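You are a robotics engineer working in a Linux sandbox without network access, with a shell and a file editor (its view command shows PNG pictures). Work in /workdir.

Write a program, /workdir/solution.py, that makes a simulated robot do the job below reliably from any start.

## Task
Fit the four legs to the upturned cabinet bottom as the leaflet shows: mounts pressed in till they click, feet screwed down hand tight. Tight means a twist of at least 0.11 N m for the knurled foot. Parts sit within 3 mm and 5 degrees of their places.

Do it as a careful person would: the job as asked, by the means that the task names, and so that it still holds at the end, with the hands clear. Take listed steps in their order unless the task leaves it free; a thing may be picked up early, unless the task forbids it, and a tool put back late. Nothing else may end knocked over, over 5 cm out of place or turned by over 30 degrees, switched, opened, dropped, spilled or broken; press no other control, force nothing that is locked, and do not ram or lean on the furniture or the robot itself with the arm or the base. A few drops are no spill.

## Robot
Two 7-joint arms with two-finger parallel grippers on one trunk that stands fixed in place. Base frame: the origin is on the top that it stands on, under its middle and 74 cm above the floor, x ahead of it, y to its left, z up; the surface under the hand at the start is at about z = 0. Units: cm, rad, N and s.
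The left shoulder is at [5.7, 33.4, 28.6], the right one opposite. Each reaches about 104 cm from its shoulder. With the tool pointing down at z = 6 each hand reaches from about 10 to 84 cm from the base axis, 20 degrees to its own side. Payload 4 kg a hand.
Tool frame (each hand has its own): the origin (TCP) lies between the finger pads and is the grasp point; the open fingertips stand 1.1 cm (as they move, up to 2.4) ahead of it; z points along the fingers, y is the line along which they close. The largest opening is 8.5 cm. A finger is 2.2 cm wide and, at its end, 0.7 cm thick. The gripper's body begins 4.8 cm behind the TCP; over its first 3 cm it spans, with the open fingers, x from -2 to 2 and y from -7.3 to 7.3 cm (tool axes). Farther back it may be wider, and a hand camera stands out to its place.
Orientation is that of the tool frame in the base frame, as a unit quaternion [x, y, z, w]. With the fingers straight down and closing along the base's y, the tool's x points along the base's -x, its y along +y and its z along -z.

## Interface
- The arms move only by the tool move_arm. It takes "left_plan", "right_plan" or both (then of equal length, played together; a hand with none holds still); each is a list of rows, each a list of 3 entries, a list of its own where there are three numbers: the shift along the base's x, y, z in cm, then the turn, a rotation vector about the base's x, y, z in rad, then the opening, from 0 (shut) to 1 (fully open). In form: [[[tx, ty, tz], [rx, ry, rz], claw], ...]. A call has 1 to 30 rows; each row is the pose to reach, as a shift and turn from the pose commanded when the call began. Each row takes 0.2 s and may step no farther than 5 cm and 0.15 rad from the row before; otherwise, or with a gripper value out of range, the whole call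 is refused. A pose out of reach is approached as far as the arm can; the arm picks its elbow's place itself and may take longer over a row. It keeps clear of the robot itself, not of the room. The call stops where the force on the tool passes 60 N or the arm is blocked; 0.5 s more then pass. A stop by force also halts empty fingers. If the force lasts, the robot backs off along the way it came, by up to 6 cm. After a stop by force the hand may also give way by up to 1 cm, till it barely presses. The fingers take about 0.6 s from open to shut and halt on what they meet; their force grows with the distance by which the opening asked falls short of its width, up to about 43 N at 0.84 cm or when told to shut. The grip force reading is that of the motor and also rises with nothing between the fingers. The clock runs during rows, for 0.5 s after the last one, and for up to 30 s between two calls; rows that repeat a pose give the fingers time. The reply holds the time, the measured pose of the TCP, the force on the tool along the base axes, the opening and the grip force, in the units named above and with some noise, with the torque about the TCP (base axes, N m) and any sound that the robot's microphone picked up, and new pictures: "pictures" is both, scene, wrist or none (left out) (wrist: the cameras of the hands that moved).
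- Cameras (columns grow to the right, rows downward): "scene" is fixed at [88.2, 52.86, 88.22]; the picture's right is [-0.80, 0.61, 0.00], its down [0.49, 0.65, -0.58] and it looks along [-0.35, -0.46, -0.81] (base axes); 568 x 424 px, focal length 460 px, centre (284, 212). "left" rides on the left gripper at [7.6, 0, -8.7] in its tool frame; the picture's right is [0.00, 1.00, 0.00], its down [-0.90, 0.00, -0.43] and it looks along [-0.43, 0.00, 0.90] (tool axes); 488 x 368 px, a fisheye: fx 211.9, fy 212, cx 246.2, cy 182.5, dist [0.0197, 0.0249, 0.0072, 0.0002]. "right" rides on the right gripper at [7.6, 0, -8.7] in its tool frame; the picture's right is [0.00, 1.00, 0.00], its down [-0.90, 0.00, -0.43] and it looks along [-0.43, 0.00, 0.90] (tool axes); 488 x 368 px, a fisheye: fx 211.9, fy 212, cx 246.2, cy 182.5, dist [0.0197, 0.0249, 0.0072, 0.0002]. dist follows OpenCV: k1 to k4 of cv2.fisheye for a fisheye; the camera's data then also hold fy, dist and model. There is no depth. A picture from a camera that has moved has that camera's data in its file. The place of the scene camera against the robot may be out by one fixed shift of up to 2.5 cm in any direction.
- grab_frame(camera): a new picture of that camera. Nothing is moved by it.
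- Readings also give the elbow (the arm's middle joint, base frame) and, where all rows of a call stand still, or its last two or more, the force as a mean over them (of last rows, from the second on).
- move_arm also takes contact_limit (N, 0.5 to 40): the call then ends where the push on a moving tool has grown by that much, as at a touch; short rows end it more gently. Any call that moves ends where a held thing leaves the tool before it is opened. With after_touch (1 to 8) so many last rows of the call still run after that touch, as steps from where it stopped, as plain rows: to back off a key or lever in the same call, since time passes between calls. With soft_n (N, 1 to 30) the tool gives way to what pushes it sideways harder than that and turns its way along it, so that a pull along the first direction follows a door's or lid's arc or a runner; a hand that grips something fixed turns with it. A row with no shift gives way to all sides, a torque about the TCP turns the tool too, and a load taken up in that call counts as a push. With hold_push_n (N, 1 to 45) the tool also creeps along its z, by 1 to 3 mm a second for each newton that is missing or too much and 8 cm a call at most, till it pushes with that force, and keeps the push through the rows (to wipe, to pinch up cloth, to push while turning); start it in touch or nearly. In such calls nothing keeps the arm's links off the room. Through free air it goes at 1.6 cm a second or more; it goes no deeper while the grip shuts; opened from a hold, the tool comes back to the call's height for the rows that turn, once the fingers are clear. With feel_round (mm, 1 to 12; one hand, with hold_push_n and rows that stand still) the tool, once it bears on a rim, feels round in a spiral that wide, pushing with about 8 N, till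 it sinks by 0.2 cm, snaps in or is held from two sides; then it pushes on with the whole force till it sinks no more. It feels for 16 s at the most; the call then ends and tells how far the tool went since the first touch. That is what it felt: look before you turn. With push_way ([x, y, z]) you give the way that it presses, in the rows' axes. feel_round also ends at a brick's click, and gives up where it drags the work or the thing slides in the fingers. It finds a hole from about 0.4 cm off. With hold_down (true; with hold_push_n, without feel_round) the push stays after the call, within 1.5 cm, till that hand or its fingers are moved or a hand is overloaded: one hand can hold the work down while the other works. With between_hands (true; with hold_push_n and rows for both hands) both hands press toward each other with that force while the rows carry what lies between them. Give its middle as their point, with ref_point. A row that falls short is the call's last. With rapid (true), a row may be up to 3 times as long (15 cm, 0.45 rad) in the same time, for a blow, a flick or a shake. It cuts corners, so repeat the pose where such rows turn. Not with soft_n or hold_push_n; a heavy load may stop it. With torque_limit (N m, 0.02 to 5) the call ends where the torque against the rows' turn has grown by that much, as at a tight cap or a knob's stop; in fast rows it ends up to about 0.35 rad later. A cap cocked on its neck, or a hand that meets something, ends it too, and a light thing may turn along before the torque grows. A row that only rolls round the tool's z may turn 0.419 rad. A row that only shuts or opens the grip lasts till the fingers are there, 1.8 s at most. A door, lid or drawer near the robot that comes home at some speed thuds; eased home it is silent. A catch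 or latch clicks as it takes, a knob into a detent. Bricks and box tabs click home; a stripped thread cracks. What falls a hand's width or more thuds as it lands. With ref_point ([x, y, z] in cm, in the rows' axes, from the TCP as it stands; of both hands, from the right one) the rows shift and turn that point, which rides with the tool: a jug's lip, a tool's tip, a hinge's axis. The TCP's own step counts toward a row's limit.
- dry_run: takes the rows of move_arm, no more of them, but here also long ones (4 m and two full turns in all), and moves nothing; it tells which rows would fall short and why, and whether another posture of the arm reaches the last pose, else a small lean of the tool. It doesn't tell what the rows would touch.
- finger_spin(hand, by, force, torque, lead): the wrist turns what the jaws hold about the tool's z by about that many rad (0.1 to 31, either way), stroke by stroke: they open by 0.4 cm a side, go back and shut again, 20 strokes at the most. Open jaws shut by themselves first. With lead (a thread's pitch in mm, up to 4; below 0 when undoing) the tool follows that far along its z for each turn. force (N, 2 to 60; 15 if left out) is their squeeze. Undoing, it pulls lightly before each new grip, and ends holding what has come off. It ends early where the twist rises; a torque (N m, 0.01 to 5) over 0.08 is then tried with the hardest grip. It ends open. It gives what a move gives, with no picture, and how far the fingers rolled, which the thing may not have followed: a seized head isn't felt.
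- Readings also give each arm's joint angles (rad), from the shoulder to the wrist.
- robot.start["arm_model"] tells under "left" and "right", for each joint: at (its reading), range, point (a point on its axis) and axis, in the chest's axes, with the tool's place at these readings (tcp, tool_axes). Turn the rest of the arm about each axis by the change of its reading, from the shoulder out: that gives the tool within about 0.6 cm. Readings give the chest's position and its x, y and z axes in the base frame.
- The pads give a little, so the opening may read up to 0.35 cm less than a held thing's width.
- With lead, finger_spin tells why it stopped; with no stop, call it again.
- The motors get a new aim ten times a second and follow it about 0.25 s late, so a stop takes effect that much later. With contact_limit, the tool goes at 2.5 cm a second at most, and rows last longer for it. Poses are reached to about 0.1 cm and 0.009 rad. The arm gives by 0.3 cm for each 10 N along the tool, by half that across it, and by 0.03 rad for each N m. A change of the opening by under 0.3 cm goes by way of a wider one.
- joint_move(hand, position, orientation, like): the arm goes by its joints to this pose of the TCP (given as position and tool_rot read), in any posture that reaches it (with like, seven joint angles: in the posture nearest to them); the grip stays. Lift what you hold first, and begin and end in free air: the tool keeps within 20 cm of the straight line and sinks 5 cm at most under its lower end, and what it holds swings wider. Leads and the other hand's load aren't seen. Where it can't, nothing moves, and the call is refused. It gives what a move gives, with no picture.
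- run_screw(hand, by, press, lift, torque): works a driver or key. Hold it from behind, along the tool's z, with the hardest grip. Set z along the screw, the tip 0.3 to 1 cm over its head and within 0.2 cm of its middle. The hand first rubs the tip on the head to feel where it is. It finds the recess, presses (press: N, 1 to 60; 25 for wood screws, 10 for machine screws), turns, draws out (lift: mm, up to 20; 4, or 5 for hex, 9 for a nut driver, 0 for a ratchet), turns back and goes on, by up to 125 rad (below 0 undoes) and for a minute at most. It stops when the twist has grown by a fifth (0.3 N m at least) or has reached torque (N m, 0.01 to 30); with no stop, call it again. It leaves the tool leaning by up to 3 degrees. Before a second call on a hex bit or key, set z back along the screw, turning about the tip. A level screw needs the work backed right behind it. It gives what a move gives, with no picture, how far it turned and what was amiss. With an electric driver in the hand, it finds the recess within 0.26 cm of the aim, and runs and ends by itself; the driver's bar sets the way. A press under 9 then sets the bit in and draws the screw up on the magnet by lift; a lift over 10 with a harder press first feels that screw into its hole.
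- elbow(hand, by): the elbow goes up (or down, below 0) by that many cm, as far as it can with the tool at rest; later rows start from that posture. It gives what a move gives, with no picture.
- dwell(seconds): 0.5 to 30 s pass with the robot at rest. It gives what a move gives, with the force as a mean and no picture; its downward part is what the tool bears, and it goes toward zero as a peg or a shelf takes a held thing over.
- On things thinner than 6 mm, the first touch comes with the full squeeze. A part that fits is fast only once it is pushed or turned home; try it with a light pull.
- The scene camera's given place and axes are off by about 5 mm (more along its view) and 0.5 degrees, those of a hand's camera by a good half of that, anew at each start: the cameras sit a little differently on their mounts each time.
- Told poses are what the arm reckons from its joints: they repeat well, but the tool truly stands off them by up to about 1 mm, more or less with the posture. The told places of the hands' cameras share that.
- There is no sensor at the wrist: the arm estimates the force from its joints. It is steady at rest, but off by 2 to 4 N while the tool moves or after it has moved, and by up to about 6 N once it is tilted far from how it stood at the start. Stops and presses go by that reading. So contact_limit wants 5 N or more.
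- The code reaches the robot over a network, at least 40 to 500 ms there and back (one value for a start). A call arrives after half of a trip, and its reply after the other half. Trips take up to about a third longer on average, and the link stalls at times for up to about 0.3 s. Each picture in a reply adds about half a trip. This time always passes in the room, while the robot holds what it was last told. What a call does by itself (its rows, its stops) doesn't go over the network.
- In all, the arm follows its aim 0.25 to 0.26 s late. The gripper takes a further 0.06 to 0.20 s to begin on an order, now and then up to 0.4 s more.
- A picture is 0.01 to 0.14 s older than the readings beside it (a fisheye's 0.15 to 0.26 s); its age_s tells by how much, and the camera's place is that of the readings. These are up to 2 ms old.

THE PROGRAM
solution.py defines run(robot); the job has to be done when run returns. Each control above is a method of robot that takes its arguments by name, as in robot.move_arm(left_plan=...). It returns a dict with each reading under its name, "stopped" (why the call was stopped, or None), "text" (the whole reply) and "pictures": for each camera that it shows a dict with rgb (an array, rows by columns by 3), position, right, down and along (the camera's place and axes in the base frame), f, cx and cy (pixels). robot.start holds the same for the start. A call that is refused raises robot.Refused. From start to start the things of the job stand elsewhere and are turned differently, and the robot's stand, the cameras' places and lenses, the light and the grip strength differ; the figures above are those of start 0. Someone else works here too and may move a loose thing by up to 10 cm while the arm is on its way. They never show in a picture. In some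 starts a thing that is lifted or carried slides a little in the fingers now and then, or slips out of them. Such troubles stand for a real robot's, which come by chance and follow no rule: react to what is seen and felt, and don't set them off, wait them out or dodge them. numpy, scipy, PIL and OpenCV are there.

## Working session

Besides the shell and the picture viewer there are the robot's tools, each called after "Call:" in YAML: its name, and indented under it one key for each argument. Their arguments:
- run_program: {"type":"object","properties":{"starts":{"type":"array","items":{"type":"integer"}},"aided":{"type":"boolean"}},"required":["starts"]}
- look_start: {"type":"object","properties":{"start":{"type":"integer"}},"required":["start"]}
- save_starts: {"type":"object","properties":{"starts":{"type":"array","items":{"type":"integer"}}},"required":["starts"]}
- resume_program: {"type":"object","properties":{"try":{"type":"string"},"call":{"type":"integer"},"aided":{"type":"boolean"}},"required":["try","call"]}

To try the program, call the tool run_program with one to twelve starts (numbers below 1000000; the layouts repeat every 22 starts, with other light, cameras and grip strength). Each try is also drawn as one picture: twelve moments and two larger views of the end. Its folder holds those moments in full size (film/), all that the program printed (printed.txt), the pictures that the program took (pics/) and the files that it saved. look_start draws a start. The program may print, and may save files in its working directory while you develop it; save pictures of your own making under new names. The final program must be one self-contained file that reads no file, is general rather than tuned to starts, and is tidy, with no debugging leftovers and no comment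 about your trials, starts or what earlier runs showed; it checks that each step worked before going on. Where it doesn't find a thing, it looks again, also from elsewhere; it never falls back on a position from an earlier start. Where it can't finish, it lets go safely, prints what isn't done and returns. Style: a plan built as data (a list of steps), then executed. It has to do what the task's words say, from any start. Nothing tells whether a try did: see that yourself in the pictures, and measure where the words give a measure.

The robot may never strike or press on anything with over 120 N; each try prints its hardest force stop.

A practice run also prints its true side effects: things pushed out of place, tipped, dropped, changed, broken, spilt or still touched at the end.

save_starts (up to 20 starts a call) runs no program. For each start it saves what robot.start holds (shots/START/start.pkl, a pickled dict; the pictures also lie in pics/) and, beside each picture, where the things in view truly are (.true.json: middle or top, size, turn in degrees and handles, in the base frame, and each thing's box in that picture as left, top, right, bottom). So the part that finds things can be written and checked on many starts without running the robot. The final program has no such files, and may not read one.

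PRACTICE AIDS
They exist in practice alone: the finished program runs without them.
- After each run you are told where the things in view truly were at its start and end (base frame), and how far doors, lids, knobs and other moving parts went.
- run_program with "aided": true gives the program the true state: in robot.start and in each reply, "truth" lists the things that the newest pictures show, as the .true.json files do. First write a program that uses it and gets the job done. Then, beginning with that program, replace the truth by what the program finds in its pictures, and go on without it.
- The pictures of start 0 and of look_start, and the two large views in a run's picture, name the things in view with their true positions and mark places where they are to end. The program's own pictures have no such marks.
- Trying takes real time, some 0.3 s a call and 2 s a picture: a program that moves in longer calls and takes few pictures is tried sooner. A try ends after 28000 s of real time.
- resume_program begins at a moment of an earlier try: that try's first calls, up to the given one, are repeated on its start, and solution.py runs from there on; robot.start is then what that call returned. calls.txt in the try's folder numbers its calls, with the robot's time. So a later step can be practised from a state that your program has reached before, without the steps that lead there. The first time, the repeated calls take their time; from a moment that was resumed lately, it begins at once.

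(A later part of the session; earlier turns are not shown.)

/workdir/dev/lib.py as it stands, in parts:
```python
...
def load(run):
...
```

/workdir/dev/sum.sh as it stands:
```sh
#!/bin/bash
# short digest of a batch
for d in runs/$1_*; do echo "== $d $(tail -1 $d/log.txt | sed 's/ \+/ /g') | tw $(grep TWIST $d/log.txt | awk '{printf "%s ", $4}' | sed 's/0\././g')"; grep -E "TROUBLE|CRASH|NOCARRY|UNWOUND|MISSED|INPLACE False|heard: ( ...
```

```bash
cd /workdir; bash dev/sum.sh 020 190
```

```text
== runs/020_start1 1185.5 #443 END real 1314 cpu 59 | tw .13 .14 .14 .19 .19 .18 .09 .21 
 155.5 #99 MISSED mount search False proud 0.90 None
 231.4 #145 MISSED mount search False proud 1.00 None
 370.9 #235 MISSED leg search False proud 1.84 None
== runs/020_start102 1417.9 #483 END real 1378 cpu 55 | tw .10 .22 .18 .18 .12 .13 .17 .10 .14 .10 .15 .16 .12 .25 
 195.1 #99 MISSED mount search False proud 1.05 None
 296.1 #149 PICK right 3 via stand mount [ 68.94 -38.05 2.27] yaw 92.8 tilt 103.6 | err [ 0.04 0.05 -0.13] yaw 0.8 tilt -0.4
== runs/020_start104 1340.5 #497 END real 1324 cpu 57 | tw .17 .22 .19 .25 .16 .12 .19 
 316.4 #170 NOCARRY left [2.646, -0.831, 2.271, 1.555, 0.62, 1.216, -0.464]
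 456.9 #253 NOCARRY left [2.073, -0.792, 1.686, 2.231, 0.951, 1.047, -0.648]
== runs/020_start106 1217.3 #476 END real 1330 cpu 60 | tw .14 .21 .15 .17 .23 .18 .18 
 332.3 #204 PICK left 2 via stand leg [23.09 22.96 1.51] yaw -89.4 tilt 90.5 | err [-0.11 -0.04 -0.09] yaw -1.4 tilt 0.5
 390.5 #235 PICK right 2 via stand leg [ 47.7 -10.02 4.35] yaw -7.2 tilt 90.7 | err [-0.1 0.08 -0.05] yaw -7.2 tilt 0.7
== runs/020_start11 1709.2 #711 END real 1707 cpu 171 | tw .14 .20 .12 .14 .15 .13 .20 .00 .14 .08 .17 .21 .18 
 180.8 #110 v28 load moved 0.60 [ 0. -0. 0.] op 4.03 q 0.92 mount [55.81 13.96 7.19] yaw 89.7 tilt 0.3 | err [-0.09 -0.04 -0.11] yaw -0.3 tilt -0.7
 212.1 #128 v30 load moved 0.71 [ 1. -0. -0.] op 4.03 q 0.89 mount [49.88 2.86 11.89] yaw 90.1 tilt 0.6 | err [-0.12 -0.04 -0.11] yaw 0.1 tilt 0.6
 279.9 #168 NOCARRY left [2.894, -1.183, 2.265, 0.667, 0.775, 1.642, -0.11]
 283.0 #174 TROUBLE the leg slipped out of the left hand q 0.82 v35
 505.4 #301 move_arm {} [52.2, 13.52, 18.56] F [-1.4, -4.7, -0.3] Mz 0.03 op 0.0 ['heard: thud', 'stopped in row 13 (left hand): the held thing left the tool; the commanded pose is now the m
 505.4 #301 TROUBLE the leg slipped out of the left hand q 0.79 v65
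 619.2 #358 PICK left 3 via stand leg [55.81 35.75 3.6 ] yaw -178.9 tilt 91.1 | err [ 0.11 -0.05 0.1 ] yaw -0.9 tilt 1.1
 643.5 #375 TROUBLE no loose leg is to be seen that a hand can take q 0.75 v84
 984.0 #502 TROUBLE the foot slipped out of the left hand q 0.88 v112
== runs/020_start112 1413.5 #597 END real 1493 cpu 112 | tw .19 .18 .21 .19 
 208.2 #131 TROUBLE the mount slipped out of the right hand q 0.92 v31
 419.5 #260 move_arm {} [61.94, 21.77, 18.49] F [1.0, -3.3, -1.1] Mz -0.06 op 0.0 ['heard: thud', 'stopped in row 9 (left hand): the held thing left the tool; the commanded pose is now the m
 419.5 #260 TROUBLE the leg slipped out of the left hand q 0.88 v59
 552.4 #337 PICK left 2 via stand leg [28.51 31.88 1.47] yaw -103.8 tilt 90.7 | err [ 0.11 0.08 -0.13] yaw -3.8 tilt 0.7
 606.5 #366 PICK right 2 via stand leg [ 52.4 -10.08 4.34] yaw -179.9 tilt 89.9 | err [ 0. 0.02 -0.06] yaw 0.1 tilt -0.1
== runs/020_start113 1315.8 #480 END real 1324 cpu 60 | tw .21 .18 .14 .12 .26 .17 .19 
 180.6 #103 PICK right 1 via stand mount [ 71.66 -27.09 2.12] yaw 107.1 tilt 37.4 | err [-0.04 -0.09 -0.08] yaw 0.1 tilt 0.4
 506.1 #279 PICK right 0 via stand foot [ 33.45 -27.77 1.79] yaw -99.7 tilt 58.1 | err [-0.05 -0.07 -0.11] yaw 0.0 tilt -1.9
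== runs/020_start4 1438.6 #527 END real 1458 cpu 84 | tw .21 .16 .13 .09 .11 .14 .22 .13 .09 .18 .17 .15 .11 .21 
 220.6 #125 TROUBLE the mount is no longer where it was q 0.04 v31
 396.9 #218 MISSED mount search False proud 0.86 None
 448.5 #247 MISSED leg search False proud 1.65 None
 476.7 #255 MISSED leg search True proud 1.88 None
== runs/020_start5009 1189.0 #439 END real 1245 cpu 53 | tw .13 .13 .11 .10 .08 .20 .13 .15 .26 .11 .13 .20 .26 
== runs/020_start6 1248.0 #493 END real 1302 cpu 59 | tw .03 .23 .12 .24 .17 .05 -.05 .15 .08 .13 .08 .27 .08 .15 .13 .21 
 347.9 #221 MISSED leg search False proud 2.37 None
 994.2 #411 PICK left 3 via stand foot [34.86 28.89 1.75] yaw -22.0 tilt 58.8 | err [-0.04 0.09 -0.15] yaw 0.0 tilt -1.2
```

View /workdir/runs/020_start11/film.png

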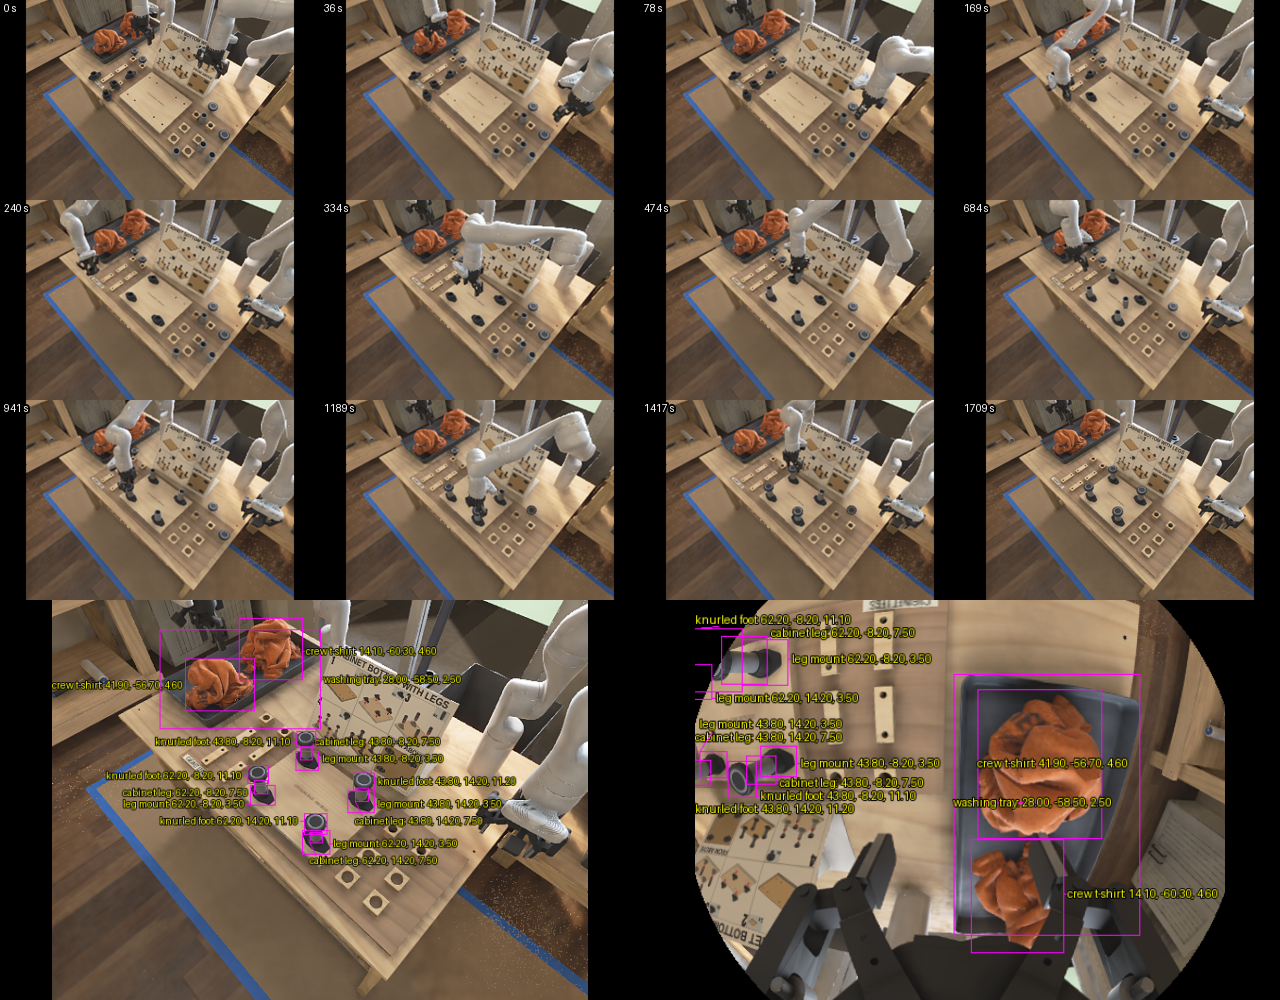

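```bash
cd /workdir; grep -c UNW runs/020_*/log.txt; sed -n '/^ *27[0-9]\./,/^ *30[0-9]\./p' runs/020_start11/log.txt | cut -c1-330 | head -40; python - <<'E'
import pickle, numpy as np
np.set_printoptions(precision=2, suppress=True, linewidth=200)
Q=pickle.load(open('runs/020_start11/joints.pkl','rb'))
for q in Q:
    if q[1]=='left' and q[0]<200: print(q[0],np.array(q[2]),np.array(q[4]),q[5])
E
```

```text
runs/020_start1/log.txt:0
runs/020_start102/log.txt:0
runs/020_start104/log.txt:0
runs/020_start106/log.txt:0
runs/020_start11/log.txt:0
runs/020_start112/log.txt:0
runs/020_start113/log.txt:0
runs/020_start4/log.txt:0
runs/020_start5009/log.txt:0
runs/020_start6/log.txt:0
 270.9 #162 PICK left 0 direct leg [69.73 33.47  5.14] yaw 6.9 tilt 0.1 | err [ 0.03 -0.13 -0.06] yaw -2.1 tilt 0.1
 276.0 #165      move_arm {'contact_limit': 10} [69.92, 33.38, 8.44] F [-0.8, 0.2, 1.4] Mz 0.13 op 4.92 []
 279.9 #167      move_arm {'contact_limit': 20} [69.93, 33.38, 12.53] F [0.6, -0.8, -0.5] Mz 0.07 op 3.29 []
 279.9 #167   picked lean 8 turn 3.0 op 3.29 load [0.28 0.   3.33] pitch 8 q [2.894, -1.183, 2.265, 0.667, 0.775, 1.642, -0.11]
 279.9 #168     dry ['left : row 4, 5, 6, 7, 8, 9, 10, 11, 12, 13, 14, 15, 16, 17 (row 4: joint 1 at its end ; short by 1.5 cm and 0.052 rad; another posture of the arm rea'] q [2.894, -1.183, 2.265, 0.667, 0.775, 1.642, -0.11]
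 279.9 #168 NOCARRY left [2.894, -1.183, 2.265, 0.667, 0.775, 1.642, -0.11]
 279.9 #168 PUT_DOWN
 279.9 #169     dry ['left : row 4, 5, 6, 7, 8, 9, 10, 11 (row 4: joint 1 at its end ; short by 19.6 cm and 0.419 rad; another posture of the arm reaches the last pose)'] q [2.894, -1.183, 2.265, 0.667, 0.775, 1.642, -0.11]
 279.9 #170     dry ['left : row 4, 5, 6, 7, 8, 9, 10, 11 (row 4: joint 1 at its end ; short by 7.1 cm and 0.175 rad; another posture of the arm reaches the last pose)'] q [2.894, -1.183, 2.265, 0.667, 0.775, 1.642, -0.11]
 279.9 #171     dry ['left : row 4, 5, 6, 7, 8, 9, 10, 11 (row 4: joint 1 at its end ; short by 9.4 cm and 0.244 rad; another posture of the arm reaches the last pose)'] q [2.894, -1.183, 2.265, 0.667, 0.775, 1.642, -0.11]
 279.9 #172     dry ['left : row 4, 5, 6, 7, 8, 9, 10, 11 (row 4: joint 1 at its end ; short by 13.6 cm and 0.384 rad; another posture of the arm reaches the last pose)'] q [2.894, -1.183, 2.265, 0.667, 0.775, 1.642, -0.11]
 283.0 #174      move_arm {} [64.53, 25.71, 18.54] F [0.6, -1.2, 0.8] Mz -0.01 op 0.0 ['stopped in row 7 (left hand): the held thing left the tool; the commanded pose is now the measured one']
 283.0 #174 TROUBLE the leg slipped out of the left hand q 0.82 v35
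 283.0 #174 RECOVER
 283.0 #174 SURVEY
 292.5 #179 panel q 0.79 [52.9  3.   2.7] 0.0
 359.1 #229 leaflet q 0.41
 359.1 #229 STOCK views (37, 52) panel [53.06  2.88  2.73] leaflet [23.16  0.88] spots [[31.0, -44.0], [50.0, -43.0], [16.0, -43.0], [46.0, -43.0], [54.0, -43.0], [39.0, -44.0], [20.0, -44.0], [35.0, -44.0], [27.0, -44.0], [43.0, -44.0], [16.0, -40.0], [35.0, 31.0], [13.0, -43.0], [35.0, -36.0], [23.0, -44.0], [37.0, -44.0], [15
 359.1 #229     st leg [58.66 40.28  5.11] yaw 38.1 tilt 0.2 | err [ 0.06 -0.12 -0.09] yaw 0.1 tilt 0.2 q 0.80
 359.1 #229     st leg [59.86 46.19  5.09] yaw 108.2 tilt 0.2 | err [ 0.06 -0.11 -0.11] yaw 0.2 tilt 0.2 q 0.85
 359.1 #229     st leg [45.84 31.37  5.1 ] yaw 166.1 tilt 0.3 | err [ 0.04 -0.13 -0.1 ] yaw 2.1 tilt 0.3 q 0.81
 359.1 #229     st foot [ 34.47 -37.03   1.91] yaw -5.5 tilt 2.9 | err [-0.03 -0.03 -0.09] yaw -0.0 tilt 2.9 q 0.87
 359.1 #229     st foot [45.07 44.59  2.87] yaw 11.3 tilt 1.2 | err [ 0.07 -0.11 -0.03] yaw 0.0 tilt 1.2 q 0.93
 359.1 #229     st foot [ 36.61 -25.92   2.79] yaw -3.1 tilt 3.9 | err [ 0.01 -0.02 -0.11] yaw -0.0 tilt 3.9 q 0.86
 359.1 #229     st foot [34.34 30.4   2.03] yaw 94.3 tilt 3.5 | err [ 0.14 -0.1   0.03] yaw 0.0 tilt 3.5 q 0.86
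 359.1 #229     st leg [69.84 33.21  5.1 ] yaw 95.9 tilt 0.1 | err [ 0.04 -0.09 -0.1 ] yaw 0.9 tilt 0.1 q 0.87
 391.2 #233 PICK left 0 direct leg [69.84 33.21  5.1 ] yaw 95.9 tilt 0.1 | err [ 0.04 -0.09 -0.1 ] yaw 0.9 tilt 0.1
 396.3 #236      move_arm {'contact_limit': 10} [70.04, 33.18, 8.47] F [0.0, -0.9, 0.4] Mz 0.04 op 4.92 []
 400.2 #238      move_arm {'contact_limit': 20} [70.06, 33.17, 12.46] F [1.0, -1.9, -0.5] Mz 0.0 op 3.29 []
 400.2 #238   picked lean 8 turn 3.0 op 3.29 load [ 0.28 -0.    3.33] pitch 8 q [0.248, 1.161, 0.918, 0.682, -0.756, 1.649, 0.438]
 405.7 #241   v54 load moved 0.18 [ 1. -1. -1.] op 3.29 q 0.67 leg [52.25 -0.36 12.78] yaw 178.6 tilt 1.4 | err [ 0.05 -0.06  0.08] yaw -0.4 tilt 0.4
 409.8 #243   v55 load moved 0.03 [-0.  0.  1.] op 3.29 q 0.70 leg [ 60.55 -14.71  12.82] yaw 179.9 tilt 1.4 | err [ 0.15 -0.11  0.12] yaw -0.1 tilt 0.4
 409.8 #243   v55 base q 0.96 mount [62.3  -8.33  3.48] yaw 90.0 tilt 0.0 | err [ 0.1  -0.13 -0.02] yaw -0.0 tilt 0.0
 415.8 #246      move_arm {'contact_limit': 8} [62.26, -8.09, 10.79] F [0.9, -0.2, 1.8] Mz -0.07 op 3.29 ["stopped in row 15 (left hand): the force on the tool changed by as much as was asked; the commanded pose now lies on the row's line, as far along as the tool got"]
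 415.8 #246   PRESSED leg search False proud 0.12 None
 420.8 #250   INPLACE True q 0.77 off [ 0.01 -0.05  0.06] leg [62.31 -8.38  7.49] yaw -179.7 tilt 0.3 | err [ 0.11 -0.18 -0.01] yaw 0.3 tilt 0.3
 425.3 #252 PICK left 1 direct leg [45.84 31.37  5.1 ] yaw 166.1 tilt 0.3 | err [ 0.04 -0.13 -0.1 ] yaw 2.1 tilt 0.3
 430.4 #255      move_arm {'contact_limit': 10} [45.79, 31.38, 8.51] F [0.7, -1.1, 1.3] Mz 0.2 op 4.92 []
 434.5 #257      move_arm {'contact_limit': 20} [45.85, 31.4, 12.54] F [0.5, -1.2, -0.3] Mz -0.07 op 3.31 []
 434.5 #257   picked lean 0 turn 2.6 op 3.31 load [-0.    0.    3.35] pitch 0 q [0.518, 0.506, 0.672, 1.962, -0.431, 0.812, 0.899]
3 [45.96 47.07 28.95] [ 1.92 -0.74  1.58  1.59  0.73  1.54  1.59] [16.69, 58.72, 60.2]
48 [52.94  6.84 17.99] [ 3.06 -0.91  1.99  1.38  0.83  1.38  0.56] [38.98, 34.21, 54.8]
49 [52.94  6.88 18.04] [ 3.06 -0.91  1.99  1.38  0.83  1.37  0.57] [38.9, 34.32, 54.8]
51 [51.01  4.96 20.01] [ 3.06 -0.98  1.77  1.38  0.95  1.51 -1.08] [40.7, 34.61, 52.4]
52 [51.02  4.96 20.02] [ 3.06 -0.98  1.77  1.38  0.95  1.51 -1.07] [40.7, 34.61, 52.4]
54 [58.96  7.03 21.89] [ 3.05 -1.01  1.77  1.22  1.07  1.55 -0.94] [41.41, 34.79, 51.42]
55 [58.96  6.99 21.93] [ 3.05 -1.01  1.77  1.22  1.07  1.55 -0.94] [41.3, 34.9, 51.41]
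57 [59.85 24.99 21.97] [ 2.68 -1.02  1.7   1.29  1.01  1.61 -0.67] [38.29, 47.79, 51.21]
58 [59.87 24.96 22.01] [ 2.68 -1.02  1.7   1.29  1.01  1.61 -0.67] [38.3, 47.68, 51.2]
60 [60.02 40.94 22.02] [ 2.38 -1.05  1.65  1.28  1.05  1.65 -0.39] [33.1, 57.0, 50.0]
61 [60.03 40.9  22.04] [ 2.38 -1.05  1.65  1.28  1.05  1.65 -0.39] [33.2, 56.98, 50.0]
63 [46.96 38.97 24.01] [ 2.16 -1.07  1.29  1.73  1.02  1.73  0.68] [27.18, 62.81, 49.42]
64 [46.97 38.96 23.98] [ 2.16 -1.07  1.29  1.73  1.02  1.73  0.68] [27.18, 62.81, 49.42]
66 [42.89 45.02 24.04] [ 2.07 -1.01  1.44  1.64  0.89  1.81  2.2 ] [23.89, 63.6, 51.3]
67 [42.89 45.02 24.04] [ 2.07 -1.01  1.44  1.64  0.89  1.81  2.2 ] [23.9, 63.59, 51.4]
69 [42.96 26.9  23.94] [ 2.45 -0.95  1.49  1.68  0.78  1.68  1.91] [32.79, 53.68, 53.6]
70 [42.95 26.93 23.93] [ 2.45 -0.95  1.49  1.68  0.78  1.68  1.91] [32.8, 53.79, 53.59]
72 [59.92 20.99 22.99] [ 2.77 -1.06  1.62  1.24  1.07  1.69  2.16] [40.31, 45.2, 49.78]
73 [59.92 21.   22.99] [ 2.77 -1.06  1.62  1.24  1.07  1.69  2.16] [40.31, 45.2, 49.78]
75 [59.96 40.98 23.01] [ 2.38 -1.06  1.6   1.26  1.07  1.69  2.31] [33.32, 57.2, 49.6]
76 [59.97 40.95 23.03] [ 2.39 -1.06  1.6   1.26  1.07  1.69  2.31] [33.32, 57.2, 49.6]
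78 [46.03 49.86 29.02] [ 1.99 -0.49  2.04  1.55  0.44  1.37 -0.09] [15.1, 50.01, 66.0]
162 [70.57 33.34 13.38] [ 2.91 -1.19  2.25  0.61  0.79  1.67 -0.09] [44.18, 40.4, 44.7]
163 [70.53 33.32 13.43] [ 2.91 -1.19  2.25  0.61  0.79  1.67 -0.09] [44.18, 40.4, 44.7]
164 [70.61 33.4  13.42] [ 2.91 -1.19  2.25  0.61  0.79  1.68 -0.08] [44.21, 40.32, 44.6]
165 [69.92 33.38  8.44] [ 2.88 -1.22  2.29  0.73  0.78  1.55 -0.14] [44.4, 41.68, 43.6]
166 [69.95 33.41  8.52] [ 2.88 -1.22  2.29  0.73  0.78  1.56 -0.13] [44.4, 41.69, 43.5]
167 [69.93 33.38 12.53] [ 2.89 -1.18  2.27  0.67  0.78  1.64 -0.11] [43.99, 41.0, 44.9]
174 [64.53 25.71 18.54] [ 2.92 -1.02  2.21  0.91  0.72  1.63 -0.21] [41.01, 39.31, 51.21]
176 [46.02 50.31 29.04] [ 1.97 -0.51  2.02  1.55  0.46  1.38 -0.11] [15.1, 50.7, 65.7]
```

```bash
cd /workdir; python - <<'E'
import pickle, numpy as np, glob
np.set_printoptions(precision=2, suppress=True, linewidth=200)
for f in sorted(glob.glob('runs/020_*/joints.pkl')):
    Q=pickle.load(open(f,'rb'))
    for h in ('left','right'):
        J=np.array([q[4] for q in Q if q[1]==h])
        print(f[5:-11],h,'min',J.min(0),'max',J.max(0), 'n>1.57', (abs(J[:,0])>1.57).sum())
Q=pickle.load(open('runs/020_start11/joints.pkl','rb'))
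for q in Q:
    if q[1]=='left' and 174<q[0]<260: print(q[0],np.array(q[2]),np.array(q[4]),q[5])
E
grep -h "dry \[" runs/020_*/log.txt | sed 's/row [0-9, ]*(//; s/short by.*//; s/^.*dry//; s/row [0-9]*://' | sort | uniq -c | sort -rn | head -20
```

```text
020_start1 left min [-0.41  0.24 -1.17  0.84 -0.28  0.28 -0.32] max [0.85 0.94 0.43 2.36 0.84 1.42 3.06] n>1.57 0
020_start1 right min [-0.74  0.29 -0.85  0.69 -0.64  0.14 -3.07] max [1.13 1.14 1.01 2.48 0.81 1.48 2.75] n>1.57 0
020_start102 left min [-0.83  0.21 -1.24  0.9  -0.74  0.24 -1.53] max [0.86 0.97 0.47 2.41 0.84 1.33 3.  ] n>1.57 0
020_start102 right min [-0.67  0.2  -1.13  0.55 -0.78 -0.93 -3.06] max [1.39 1.54 1.3  2.4  0.59 1.67 3.01] n>1.57 0
020_start104 left min [ 1.71 -1.27  1.15  1.   -0.15  0.87 -2.11] max [3.07 0.17 2.3  2.28 1.29 1.78 2.71] n>1.57 185
020_start104 right min [-0.43  0.27 -0.58  0.47 -0.69  0.23 -3.06] max [1.23 1.22 1.05 2.41 0.61 1.44 2.81] n>1.57 0
020_start106 left min [-0.45  0.2  -1.22  0.85 -0.65  0.22 -0.44] max [0.96 1.02 0.44 2.24 0.84 1.32 3.01] n>1.57 0
020_start106 right min [-1.02  0.21 -1.11  0.75 -0.78  0.16 -3.06] max [1.38 1.11 1.3  2.44 0.98 1.55 2.65] n>1.57 0
020_start11 left min [-0.69 -1.22 -1.15  0.33 -1.13  0.25 -1.83] max [3.06 1.23 2.29 2.42 1.07 2.05 3.06] n>1.57 46
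020_start11 right min [-0.64  0.27 -0.79  0.51 -0.69  0.2  -3.06] max [1.24 1.21 1.05 2.41 0.59 1.51 2.83] n>1.57 0
020_start112 left min [-0.62  0.28 -1.18  0.6  -0.26  0.34 -1.53] max [0.73 1.12 0.39 2.44 0.85 1.53 3.06] n>1.57 0
020_start112 right min [-0.99  0.28 -1.07  0.61 -0.66 -0.92 -3.06] max [1.16 1.38 1.03 2.44 0.87 1.51 2.71] n>1.57 0
020_start113 left min [-0.55  0.28 -1.17  0.85 -0.31  0.47 -1.5 ] max [0.79 1.02 0.46 2.21 0.84 1.43 3.06] n>1.57 0
020_start113 right min [-1.07  0.01 -1.14  0.68 -0.69 -0.21 -3.06] max [1.18 1.63 1.08 2.36 0.98 1.58 2.61] n>1.57 0
020_start4 left min [-1.05  0.29 -1.32  0.67 -0.01  0.22 -0.64] max [0.43 1.13 0.02 2.4  1.02 1.57 3.04] n>1.57 0
020_start4 right min [-0.53  0.15 -0.61  0.52 -0.71  0.23 -3.06] max [1.24 1.21 1.06 2.41 0.63 1.49 2.79] n>1.57 0
020_start5009 left min [-0.56  0.28 -1.16  0.84 -0.12  0.52 -0.36] max [0.68 1.   0.22 2.21 0.81 1.36 3.06] n>1.57 0
020_start5009 right min [-0.45  0.27 -0.48  0.51 -0.69  0.24 -3.06] max [1.23 1.22 1.05 2.37 0.53 1.45 2.87] n>1.57 0
020_start6 left min [-0.96  0.27 -1.15  0.69 -0.09  0.21 -1.96] max [1.2  1.14 0.7  2.4  0.93 1.76 3.06] n>1.57 0
020_start6 right min [-0.33  0.27 -0.46  0.55 -0.69  0.19 -3.06] max [1.31 1.2  1.04 2.45 0.51 1.64 2.88] n>1.57 0
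176 [46.02 50.31 29.04] [ 1.97 -0.51  2.02  1.55  0.46  1.38 -0.11] [15.1, 50.7, 65.7]
207 [59.18  6.9  21.97] [ 3.06 -1.01  1.78  1.21  1.06  1.54 -0.93] [41.31, 34.62, 51.51]
208 [59.18  6.89 21.99] [ 3.06 -1.01  1.78  1.21  1.06  1.54 -0.93] [41.2, 34.61, 51.59]
210 [60.02 24.96 21.93] [ 2.68 -1.02  1.71  1.28  1.    1.61 -0.65] [38.29, 47.59, 51.21]
211 [60.03 24.92 21.96] [ 2.68 -1.02  1.71  1.28  1.    1.61 -0.65] [38.41, 47.51, 51.29]
213 [60.07 40.89 22.02] [ 2.39 -1.03  1.68  1.28  1.03  1.63 -0.38] [33.02, 56.61, 50.61]
214 [60.07 40.84 22.03] [ 2.39 -1.03  1.68  1.28  1.03  1.63 -0.38] [33.0, 56.6, 50.69]
216 [47.04 38.93 24.  ] [ 2.17 -1.1   1.26  1.73  1.04  1.76  0.66] [27.8, 63.09, 48.4]
217 [47.06 38.92 23.99] [ 2.17 -1.1   1.27  1.73  1.04  1.76  0.66] [27.8, 63.09, 48.4]
219 [43.04 44.87 24.02] [ 2.07 -1.    1.46  1.63  0.88  1.79  2.21] [23.79, 63.21, 51.89]
220 [43.04 44.85 24.02] [ 2.07 -1.    1.46  1.63  0.88  1.79  2.21] [23.79, 63.21, 51.89]
222 [43.06 26.92 24.02] [ 2.45 -0.94  1.5   1.67  0.77  1.68  1.93] [32.69, 53.6, 53.78]
223 [43.06 26.88 23.98] [ 2.45 -0.94  1.5   1.67  0.77  1.68  1.93] [32.69, 53.6, 53.78]
225 [60.06 20.84 22.92] [ 2.77 -1.04  1.66  1.23  1.05  1.67  2.17] [40.11, 44.8, 50.3]
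226 [60.04 20.87 22.94] [ 2.77 -1.04  1.66  1.23  1.05  1.67  2.17] [40.09, 44.9, 50.32]
228 [60.12 40.89 23.03] [ 2.39 -1.06  1.61  1.26  1.06  1.69  2.31] [33.39, 56.9, 49.81]
229 [60.12 40.86 23.05] [ 2.39 -1.06  1.61  1.26  1.07  1.69  2.31] [33.39, 56.9, 49.81]
231 [37.02 32.64 40.05] [ 1.43 -0.15  1.25  1.6   0.15  1.59  0.12] [6.21, 38.72, 70.31]
233 [70.62 33.06 13.25] [ 0.21  1.17  0.9   0.59 -0.75  1.7   0.4 ] [44.3, 25.5, 44.38]
234 [70.64 33.08 13.34] [ 0.21  1.17  0.9   0.59 -0.75  1.7   0.4 ] [44.19, 25.48, 44.51]
235 [70.7  33.01 13.44] [ 0.21  1.17  0.9   0.59 -0.75  1.71  0.4 ] [44.31, 25.6, 44.41]
236 [70.04 33.18  8.47] [ 0.27  1.2   0.92  0.74 -0.78  1.57  0.46] [44.3, 23.41, 43.31]
237 [70.05 33.18  8.47] [ 0.27  1.2   0.92  0.74 -0.78  1.57  0.46] [44.3, 23.41, 43.31]
238 [70.06 33.17 12.46] [ 0.25  1.16  0.92  0.68 -0.76  1.65  0.44] [43.78, 24.3, 44.9]
240 [52.25 -0.05 16.04] [ 1.11  0.97  1.22  1.35 -1.03  1.47 -1.21] [22.4, 2.1, 51.89]
241 [52.25 -0.05 16.03] [ 1.11  0.97  1.22  1.35 -1.03  1.47 -1.21] [22.4, 2.1, 51.89]
242 [ 60.52 -14.42  16.04] [ 0.79  1.23  1.07  0.33 -1.13  1.7  -1.83] [34.59, 5.1, 41.99]
243 [ 60.53 -14.4   16.06] [ 0.79  1.23  1.07  0.33 -1.13  1.7  -1.83] [34.6, 5.21, 42.0]
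244 [62.18 -8.03 15.4 ] [ 0.85  1.18  1.15  0.66 -1.13  1.63 -1.58] [32.41, 4.22, 44.28]
245 [62.23 -8.08 13.49] [ 0.86  1.19  1.14  0.69 -1.13  1.59 -1.56] [32.3, 3.79, 43.51]
246 [62.26 -8.09 10.79] [ 0.87  1.22  1.12  0.73 -1.13  1.54 -1.53] [32.2, 3.21, 42.58]
247 [62.27 -8.09 10.78] [ 0.87  1.22  1.12  0.73 -1.13  1.54 -1.53] [32.2, 3.21, 42.58]
248 [62.32 -7.44 15.74] [ 0.84  1.16  1.11  0.66 -1.09  1.62 -1.57] [32.6, 4.7, 44.9]
249 [62.31 -7.46 17.71] [ 0.82  1.14  1.11  0.61 -1.08  1.66 -1.6 ] [32.8, 5.43, 45.6]
250 [62.3  -7.47 17.69] [ 0.82  1.14  1.11  0.61 -1.08  1.66 -1.6 ] [32.8, 5.43, 45.6]
252 [45.89 31.39 13.52] [ 0.52  0.5   0.68  1.93 -0.41  0.86  0.89] [24.08, 23.49, 65.31]
253 [45.89 31.39 13.52] [ 0.52  0.5   0.68  1.93 -0.41  0.86  0.88] [24.11, 23.4, 65.29]
254 [45.88 31.41 13.51] [ 0.53  0.49  0.68  1.95 -0.41  0.84  0.88] [23.8, 23.52, 65.5]
255 [45.79 31.38  8.51] [ 0.47  0.58  0.62  2.   -0.52  0.71  0.97] [27.2, 22.9, 63.49]
256 [45.81 31.37  8.55] [ 0.47  0.58  0.62  2.   -0.52  0.71  0.97] [27.2, 22.9, 63.49]
257 [45.85 31.4  12.54] [ 0.52  0.51  0.67  1.96 -0.43  0.81  0.9 ] [24.4, 23.29, 65.19]
259 [49.88  3.69 15.99] [ 0.99  0.72  0.72  1.45 -0.49  1.15  0.07] [21.91, 9.9, 60.0]
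     20  ['left :  joint 1 at its end ; 
     11  ['left :  joint 6, 7 at its end ; 
      4  ['left :  joint 6 at its end ; 
```

```bash
cd /workdir; awk '$1>500 && $1<800' runs/020_start11/log.txt | grep -v " st foot" | cut -c1-260; echo ======; awk '$1>975 && $1<1130' runs/020_start11/log.txt | cut -c1-260
```

```text
 502.0 #299      move_arm {'contact_limit': 20} [59.78, 46.21, 12.56] F [-0.9, -0.7, 0.0] Mz 0.08 op 3.29 []
 502.0 #299   picked lean 1 turn 3.2 op 3.29 load [-0.   -0.    3.35] pitch 0 q [0.147, 0.817, 0.723, 1.4, -0.56, 1.124, 0.597]
 505.4 #301      move_arm {} [52.2, 13.52, 18.56] F [-1.4, -4.7, -0.3] Mz 0.03 op 0.0 ['heard: thud', 'stopped in row 13 (left hand): the held thing left the tool; the commanded pose is now the measured one']
 505.4 #301 TROUBLE the leg slipped out of the left hand q 0.79 v65
 505.4 #301 RECOVER
 505.4 #301 SURVEY
 515.2 #306 panel q 0.72 [52.9  3.   2.7] 0.0
 583.4 #356 leaflet q 0.41
 583.4 #356 STOCK views (67, 82) panel [53.06  2.88  2.73] leaflet [23.16  1.18] spots [[31.0, -44.0], [49.0, -43.0], [53.0, -43.0], [16.0, -43.0], [39.0, -44.0], [45.0, -43.0], [17.0, -40.0], [35.0, -44.0], [27.0, -44.0], [20.0, -44.0], [42.0, -43.0], [35.0, 
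 583.4 #356     st leg [55.81 35.75  3.6 ] yaw -178.9 tilt 91.1 | err [ 0.11 -0.05  0.1 ] yaw -0.9 tilt 1.1 q 0.69
 619.2 #358 PICK left 3 via stand leg [55.81 35.75  3.6 ] yaw -178.9 tilt 91.1 | err [ 0.11 -0.05  0.1 ] yaw -0.9 tilt 1.1
 624.3 #361      move_arm {'contact_limit': 10} [55.77, 39.24, 4.83] F [-0.4, -1.4, 0.1] Mz 0.41 op 4.92 []
 628.2 #363      move_arm {'contact_limit': 20} [55.77, 39.29, 8.82] F [-0.4, -1.5, -0.6] Mz 0.36 op 3.31 []
 628.2 #363   picked lean 53 turn 1.6 op 3.31 load [ 1.15 -0.    3.49] pitch 35 q [-0.637, 1.051, -0.143, 1.318, -0.658, 1.379, 2.403]
 628.2 #363 PUT_DOWN
 634.7 #366   v84 load moved 0.19 [ 0. -1. -1.] op 3.31 q 0.75 leg [53.01 10.75 11.07] yaw -136.2 tilt 0.9 | err [ 0.11 -0.15  0.17] yaw 0.8 tilt -1.1
 639.0 #368      move_arm {'contact_limit': 7} [53.58, 10.06, 10.46] F [0.1, -0.9, 4.6] Mz -0.03 op 3.31 []
 643.5 #372     dry ['left : row 1, 2 (row 1: joint 6 at its end ; short by 2.1 cm and 0.0 rad; another posture of the arm reaches the last pose)'] q [0.681, 1.208, 0.316, 0.433, 0.038, 2.047, 0.565]
 643.5 #373     dry ['left : row 1, 2 (row 1: joint 6 at its end ; short by 2.1 cm and 0.0 rad; another posture of the arm reaches the last pose)'] q [0.681, 1.208, 0.316, 0.433, 0.038, 2.047, 0.565]
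 643.5 #374     dry ['left : row 1, 2 (row 1: joint 6 at its end ; short by 2.1 cm and 0.0 rad; another posture of the arm reaches the last pose)'] q [0.681, 1.208, 0.316, 0.433, 0.038, 2.047, 0.565]
 643.5 #375     dry ['left : row 1, 2 (row 1: joint 6 at its end ; short by 2.1 cm and 0.0 rad; another posture of the arm reaches the last pose)'] q [0.681, 1.208, 0.316, 0.433, 0.038, 2.047, 0.565]
 643.5 #375 closer views [] panel [53.06  2.88  2.73] leaflet [23.16  1.18] spots 0
 643.5 #375 TROUBLE no loose leg is to be seen that a hand can take q 0.75 v84
 643.5 #375 RECOVER
 643.5 #375 SURVEY
 654.8 #380 panel q 0.72 [52.9  3.   2.7] 0.0
 722.0 #430 leaflet q 0.42
 722.0 #430 STOCK views (86, 101) panel [53.06  2.88  2.73] leaflet [23.16  0.88] spots [[31.0, -44.0], [50.0, -43.0], [16.0, -43.0], [47.0, -43.0], [54.0, -43.0], [38.0, -44.0], [42.0, -44.0], [27.0, -44.0], [34.0, -44.0], [17.0, -40.0], [20.0, -44.0], [35.0,
 722.0 #430     st leg [53.15 11.04  6.97] yaw 48.4 tilt 0.3 | err [ 0.05 -0.06 -0.03] yaw 3.4 tilt 0.3 q 0.74
 756.0 #432 PICK left 3 direct leg [53.15 11.04  6.97] yaw 48.4 tilt 0.3 | err [ 0.05 -0.06 -0.03] yaw 3.4 tilt 0.3
 761.3 #435      move_arm {'contact_limit': 10} [53.11, 11.04, 10.31] F [-0.3, -0.3, -0.4] Mz 0.14 op 4.92 []
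 765.2 #437      move_arm {'contact_limit': 20} [53.15, 11.09, 14.28] F [0.1, -0.8, -0.5] Mz -0.12 op 3.31 []
 765.2 #437   picked lean 0 turn 2.2 op 3.31 load [-0.   -0.    3.35] pitch 0 q [0.572, 0.653, 0.232, 1.494, -0.168, 1.014, 0.689]
 768.7 #440   v103 load moved 0.16 [ 0. -0. 84.] op 3.31 q 0.65 leg [49.86  3.62 12.78] yaw 174.0 tilt 0.4 | err [ 0.06 -0.18  0.08] yaw -2.0 tilt 0.4
 772.4 #442   v104 load moved 0.15 [-0. -0.  1.] op 3.31 q 0.56 leg [37.44 15.63 12.94] yaw 175.7 tilt 0.6 | err [ 0.14 -0.17  0.24] yaw -1.3 tilt 0.6
 772.4 #442   v104 base q 0.94 mount [43.87 14.08  3.48] yaw -89.8 tilt 0.0 | err [ 0.07 -0.12 -0.02] yaw 0.2 tilt 0.0
 780.3 #447      move_arm {'contact_limit': 8} [43.91, 14.23, 10.82] F [2.2, -1.8, 0.6] Mz 0.0 op 3.31 ["stopped in row 14 (left hand): the force on the tool changed by as much as was asked; the commanded pose now lies on the row's line, as far along as the to
 780.3 #447   PRESSED leg search False proud 0.26 None
 785.5 #451   INPLACE True q 0.82 off [-0.11  0.01  0.  ] leg [43.77 14.08  7.43] yaw -179.6 tilt 0.3 | err [-0.03 -0.12 -0.07] yaw -1.6 tilt 0.3
 793.9 #455 PICK right 0 direct foot [ 36.65 -25.91   2.83] yaw -5.1 tilt 4.3 | err [ 0.05 -0.01 -0.07] yaw -0.0 tilt 4.3
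 798.8 #458      move_arm {'contact_limit': 10} [36.51, -25.96, 5.25] F [-0.4, -2.5, -2.0] Mz 0.03 op 6.91 []
======
 979.7 #500      move_arm {'contact_limit': 10} [34.25, 30.38, 4.42] F [0.2, 0.3, 1.6] Mz -0.06 op 6.91 []
 984.0 #502      move_arm {'contact_limit': 20} [34.23, 30.42, 8.26] F [-0.3, -0.2, 0.4] Mz 0.07 op 0.0 ['stopped in row 10 (left hand): the held thing left the tool; the commanded pose is now the measured one']
 984.0 #502 TROUBLE the foot slipped out of the left hand q 0.88 v112
 984.0 #502 RECOVER
 988.5 #504      move_arm {'contact_limit': 20} [34.04, 30.37, 13.25] F [0.4, 0.1, -0.2] Mz -0.04 op 1.61 []
 988.5 #504 SURVEY
 998.1 #509 panel q 0.69 [52.9  3.   2.7] 0.0
1063.7 #559 leaflet q 0.41
1063.7 #559 STOCK views (114, 129) panel [53.06  2.88  2.73] leaflet [23.16  0.88] spots [[31.0, -44.0], [50.0, -43.0], [16.0, -43.0], [46.0, -43.0], [54.0, -43.0], [38.0, -44.0], [34.0, -44.0], [27.0, -44.0], [42.0, -44.0], [20.0, -44.0], [16.0, -40.0], [35.0
1063.7 #559     st foot [ 34.5  -37.03   1.89] yaw -7.6 tilt 3.1 | err [-0.   -0.03 -0.11] yaw 0.0 tilt 3.1 q 0.87
1063.7 #559     st foot [45.1  44.59  2.94] yaw 15.6 tilt 1.3 | err [ 0.1  -0.11  0.04] yaw 0.0 tilt 1.3 q 0.92
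1063.7 #559     st foot [35.75 30.85  2.08] yaw 138.8 tilt 41.1 | err [ 0.05 -0.05 -0.02] yaw 0.0 tilt -0.9 q 0.91
1092.5 #561 PICK left 1 direct foot [45.1  44.59  2.94] yaw 15.6 tilt 1.3 | err [ 0.1  -0.11  0.04] yaw 0.0 tilt 1.3
1097.3 #564      move_arm {'contact_limit': 10} [45.07, 44.57, 5.38] F [0.1, 0.3, 1.7] Mz 0.09 op 6.91 []
1101.4 #566      move_arm {'contact_limit': 20} [45.12, 44.56, 9.45] F [0.6, 0.4, 0.7] Mz -0.13 op 5.21 []
1101.4 #566   picked lean 2 turn 3.1 op 5.21 load [ 0.   -0.    2.36] pitch 0 q [0.044, 0.539, 0.482, 1.986, -0.415, 0.679, 0.693]
1105.9 #569   v131 load moved 0.09 [1. 1. 4.] op 5.21 q 0.84 foot [50.67  5.16 16.6 ] yaw -25.9 tilt 1.7 | err [ 0.07 -0.14  0.1 ] yaw -0.0 tilt -0.3
1108.5 #571   v132 load moved 0.03 [ 0. -0.  3.] op 5.21 q 0.85 foot [57.6  18.68 16.7 ] yaw -23.0 tilt 1.7 | err [-0.   -0.12  0.1 ] yaw 0.0 tilt -0.3
1108.5 #571   v132 base q 0.79 leg [62.24 14.12  7.43] yaw -90.2 tilt 0.0 | err [ 0.04 -0.08 -0.07] yaw -1.2 tilt 0.0
1115.7 #576      move_arm {'contact_limit': 8} [62.33, 14.17, 15.26] F [-0.2, -1.2, 1.7] Mz 0.16 op 5.21 ["stopped in row 10 (left hand): the force on the tool changed by as much as was asked; the commanded pose now lies on the row's line, as far along as the 
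1115.7 #576   PRESSED foot search False proud 0.20 None
1120.8 #580   INPLACE True q 0.83 off [-0.05  0.03  0.11] foot [62.19 14.15 12.79] yaw -22.6 tilt 1.1 | err [-0.01 -0.05  0.09] yaw 0.0 tilt 1.1
1120.8 #580 SCREW_DOWN
1123.7 #583   INPLACE True q 0.82 off [-0.03  0.    0.15] foot [62.2  14.13 12.83] yaw -22.9 tilt 1.2 | err [ 0.   -0.07  0.13] yaw -0.0 tilt 1.2
```

```bash
cd /workdir; awk '$1>195 && $1<330' runs/020_start112/log.txt | grep -v " st foot" | cut -c1-230; echo ======; awk '$1>410 && $1<660' runs/020_start112/log.txt | grep -v " st foot"| cut -c1-230
```

```text
 197.2 #124 PICK right 2 direct mount [ 48.78 -35.81   3.01] yaw -69.8 tilt 0.3 | err [-0.02 -0.01 -0.09] yaw 0.2 tilt 0.3
 201.8 #127      move_arm {'contact_limit': 10} [48.77, -35.79, 5.44] F [0.7, -0.4, 2.3] Mz 0.24 op 5.59 []
 205.6 #129      move_arm {'contact_limit': 20} [48.79, -35.8, 9.55] F [0.3, 0.0, -1.5] Mz 0.15 op 4.03 []
 205.6 #129   picked lean 0 turn -2.8 op 4.03 load [0.   0.   2.37] pitch 0 q [-0.271, 0.581, -0.297, 1.866, 0.253, 0.726, 0.182]
 208.2 #131      move_arm {} [49.3, -15.37, 15.36] F [-0.2, 0.9, 0.9] Mz 0.11 op 0.0 ['stopped in row 10 (right hand): the held thing left the tool; the commanded pose is now the measured one']
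 208.2 #131 TROUBLE the mount slipped out of the right hand q 0.92 v31
 208.2 #131 RECOVER
 212.3 #133      move_arm {'contact_limit': 20} [49.43, -15.75, 20.41] F [-0.5, -1.2, -1.0] Mz -0.07 op 1.59 []
 212.3 #133 SURVEY
 218.5 #136 panel q 0.79 [52.9 -2.1  2.7] 0.0
 280.3 #186 leaflet q 0.46
 280.3 #186 STOCK views (33, 48) panel [53.1  -1.9   2.62] leaflet [24.7 -3.6] spots [[31.0, -48.0], [48.0, -48.0], [53.0, -48.0], [17.0, -48.0], [45.0, -48.0], [38.0, -49.0], [35.0, -49.0], [51.0, -48.0], [42.0, -49.0], [27.0, -4
 280.3 #186     st leg [68.56 34.71  5.06] yaw 92.1 tilt 0.4 | err [ 0.06  0.11 -0.14] yaw 0.1 tilt 0.4 q 0.91
 280.3 #186     st leg [68.98 19.91  5.05] yaw 70.4 tilt 0.5 | err [ 0.08  0.11 -0.15] yaw -0.6 tilt 0.5 q 0.91
 280.3 #186     st leg [42.56 39.42  5.01] yaw 144.8 tilt 0.4 | err [ 0.06  0.12 -0.19] yaw -5.2 tilt 0.4 q 0.82
 280.3 #186     st mount [ 66.17 -36.75   2.97] yaw 126.3 tilt 0.4 | err [-0.03 -0.05 -0.13] yaw 0.3 tilt 0.4 q 0.94
 280.3 #186     st leg [28.47 31.9   1.42] yaw -101.8 tilt 90.7 | err [ 0.07  0.1  -0.18] yaw -1.8 tilt 0.7 q 0.73
 280.3 #186     st mount [ 48.93 -31.68   4.2 ] yaw -72.3 tilt 0.4 | err [ 0.03  0.02 -0.1 ] yaw -0.3 tilt 0.4 q 0.90
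 309.0 #190 PICK right 2 direct mount [ 48.93 -31.68   4.2 ] yaw -72.3 tilt 0.4 | err [ 0.03  0.02 -0.1 ] yaw -0.3 tilt 0.4
 313.6 #193      move_arm {'contact_limit': 10} [48.92, -31.72, 6.58] F [-0.1, 0.0, 1.1] Mz 0.2 op 5.59 []
 317.8 #195      move_arm {'contact_limit': 20} [48.92, -31.72, 10.62] F [1.1, 0.1, -0.4] Mz 0.22 op 4.03 []
 317.8 #195   picked lean 0 turn -2.8 op 4.03 load [0.   0.   2.37] pitch 0 q [-0.232, 0.578, -0.384, 1.847, 0.307, 0.775, -0.01]
 322.1 #198   v50 load moved 0.04 [-1.  0. -0.] op 4.03 q 0.84 mount [49.83 -1.89 12.6 ] yaw -89.7 tilt 1.0 | err [-0.07  0.01 -0.  ] yaw 0.3 tilt -0.0
 325.7 #200   v51 load moved 0.03 [-0.  0. -0.] op 4.03 q 0.78 mount [ 37.4  -13.11   7.56] yaw -90.2 tilt 1.0 | err [-0.1  -0.01 -0.04] yaw -0.2 tilt 0.0
 325.7 #200   v51 base q 0.78 (array([ 43.76, -13.25,   2.62]), 90.0)
======
 413.3 #256      move_arm {'contact_limit': 10} [68.55, 34.7, 8.45] F [1.8, 0.8, -1.5] Mz 0.1 op 4.88 []
 417.2 #258      move_arm {'contact_limit': 20} [68.54, 34.74, 12.48] F [2.2, 1.3, -1.6] Mz 0.03 op 3.29 []
 417.2 #258   picked lean 0 turn 2.9 op 3.29 load [-0.   -0.    3.35] pitch 0 q [-0.028, 0.901, 0.007, 1.038, -0.007, 1.194, 0.258]
 419.5 #260      move_arm {} [61.94, 21.77, 18.49] F [1.0, -3.3, -1.1] Mz -0.06 op 0.0 ['heard: thud', 'stopped in row 9 (left hand): the held thing left the tool; the commanded pose is now the measured one']
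 419.5 #260 TROUBLE the leg slipped out of the left hand q 0.88 v59
 419.5 #260 RECOVER
 419.5 #260 SURVEY
 428.4 #265 panel q 0.79 [52.9 -2.1  2.7] 0.0
 490.3 #315 leaflet q 0.46
 490.3 #315 STOCK views (61, 76) panel [53.1  -1.9   2.62] leaflet [24.7 -3.6] spots [[31.0, -48.0], [48.0, -48.0], [53.0, -48.0], [44.0, -48.0], [38.0, -49.0], [34.0, -49.0], [27.0, -49.0], [51.0, -48.0], [42.0, -48.0], [17.0, -4
 490.3 #315     st leg [42.57 39.4   5.05] yaw -124.7 tilt 0.3 | err [ 0.07  0.1  -0.15] yaw -4.7 tilt 0.3 q 0.85
 490.3 #315     st leg [28.51 31.88  1.47] yaw -103.8 tilt 90.7 | err [ 0.11  0.08 -0.13] yaw -3.8 tilt 0.7 q 0.73
 490.3 #315     st leg [68.75 34.88  5.03] yaw 2.7 tilt 0.5 | err [ 0.05  0.08 -0.17] yaw 0.7 tilt 0.5 q 0.90
 518.7 #317 PICK left 1 direct leg [68.75 34.88  5.03] yaw 2.7 tilt 0.5 | err [ 0.05  0.08 -0.17] yaw 0.7 tilt 0.5
 523.4 #320      move_arm {'contact_limit': 10} [68.71, 34.8, 8.37] F [1.7, 0.5, 0.6] Mz -0.03 op 4.88 []
 527.4 #322      move_arm {'contact_limit': 20} [68.71, 34.84, 12.48] F [2.3, -0.9, -2.9] Mz -0.03 op 3.29 []
 527.4 #322   picked lean 0 turn 2.9 op 3.29 load [ 0.   -0.    3.35] pitch 0 q [-0.04, 0.911, -0.017, 1.016, 0.014, 1.213, 0.232]
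 532.2 #325   v78 load moved 0.08 [0. 1. 0.] op 3.29 q 0.51 leg [49.91 -0.98 12.51] yaw -0.0 tilt 0.6 | err [0.01 0.02 0.01] yaw 1.0 tilt 0.6
 535.7 #327   v79 load moved 0.04 [-0. -0. -0.] op 3.29 q 0.66 leg [55.89 10.87 12.54] yaw -0.3 tilt 0.4 | err [ 0.09  0.07 -0.06] yaw 0.7 tilt 0.4
 535.7 #327   v79 base q 0.94 mount [62.31  9.29  3.38] yaw 90.2 tilt 0.0 | err [ 0.11  0.09 -0.12] yaw 0.2 tilt 0.0
 542.6 #331      move_arm {'contact_limit': 8} [62.32, 9.25, 10.85] F [1.7, 2.2, 0.3] Mz -0.07 op 3.29 ["stopped in row 15 (left hand): the force on the tool changed by as much as was asked; the commanded pose now lies on the row'
 542.6 #331   PRESSED leg search False proud 0.12 None
 547.3 #335   INPLACE True q 0.80 off [-0.08  0.05 -0.03] leg [62.23  9.33  7.3 ] yaw 0.3 tilt 0.2 | err [ 0.03  0.13 -0.2 ] yaw 1.3 tilt 0.2
 552.4 #337 PICK left 2 via stand leg [28.51 31.88  1.47] yaw -103.8 tilt 90.7 | err [ 0.11  0.08 -0.13] yaw -3.8 tilt 0.7
 557.3 #340      move_arm {'contact_limit': 10} [26.74, 32.25, 2.84] F [2.6, 0.1, -1.2] Mz -0.04 op 4.88 []
 561.3 #342      move_arm {'contact_limit': 20} [26.77, 32.24, 6.8] F [1.5, 0.1, -3.1] Mz -0.08 op 3.33 []
 561.3 #342   picked lean 11 turn 3.0 op 3.33 load [ 1.96 -0.    0.94] pitch 102 q [-0.021, 0.417, -0.026, 2.412, -0.024, 0.506, 0.204]
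 561.3 #342 PUT_DOWN
 566.8 #345   v82 load moved 0.10 [-1.  1. -5.] op 3.33 q 0.90 leg [53.11 -9.82  8.43] yaw -179.5 tilt 89.7 | err [0.11 0.18 0.03] yaw -2.5 tilt 0.7
 570.8 #347      move_arm {'contact_limit': 7} [53.09, -8.19, 5.58] F [1.5, 1.4, 3.3] Mz 0.1 op 3.33 []
 596.9 #364 closer views (83, 86) panel [53.1  -1.9   2.62] leaflet [24.7 -3.6] spots [[45.0, -12.0]]
 596.9 #364     st leg [ 52.4  -10.08   4.34] yaw -179.9 tilt 89.9 | err [ 0.    0.02 -0.06] yaw 0.1 tilt -0.1 q 0.79
 606.5 #366 PICK right 2 via stand leg [ 52.4  -10.08   4.34] yaw -179.9 tilt 89.9 | err [ 0.    0.02 -0.06] yaw 0.1 tilt -0.1
 611.3 #369      move_arm {'contact_limit': 10} [52.57, -7.82, 5.69] F [0.8, 0.6, 1.5] Mz 0.13 op 4.92 []
 615.5 #371      move_arm {'contact_limit': 20} [52.61, -7.81, 9.75] F [0.5, -0.7, 0.1] Mz 0.14 op 3.29 []
 615.5 #371   picked lean 16 turn -1.6 op 3.29 load [-1.93  0.    1.87] pitch 75 q [0.405, 0.925, -0.361, 1.189, 0.419, 1.344, 0.771]
 615.5 #371 PUT_DOWN
 621.7 #374   v88 load moved 0.07 [ 0.  0. -2.] op 3.29 q 0.81 leg [53.09  6.03 10.73] yaw 103.2 tilt 0.2 | err [-0.01 -0.07 -0.17] yaw -0.8 tilt -0.8
 626.0 #376      move_arm {'contact_limit': 7} [52.46, 4.99, 9.19] F [-2.5, 1.5, 3.2] Mz -0.14 op 3.29 []
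 653.5 #393 closer views (89, 92) panel [53.1  -1.9   2.62] leaflet [24.7 -3.6] spots [[45.0, 9.0]]
 653.5 #393     st leg [53.23  6.24  6.85] yaw 14.3 tilt 0.3 | err [ 0.13  0.14 -0.15] yaw 0.3 tilt 0.3 q 0.81
```

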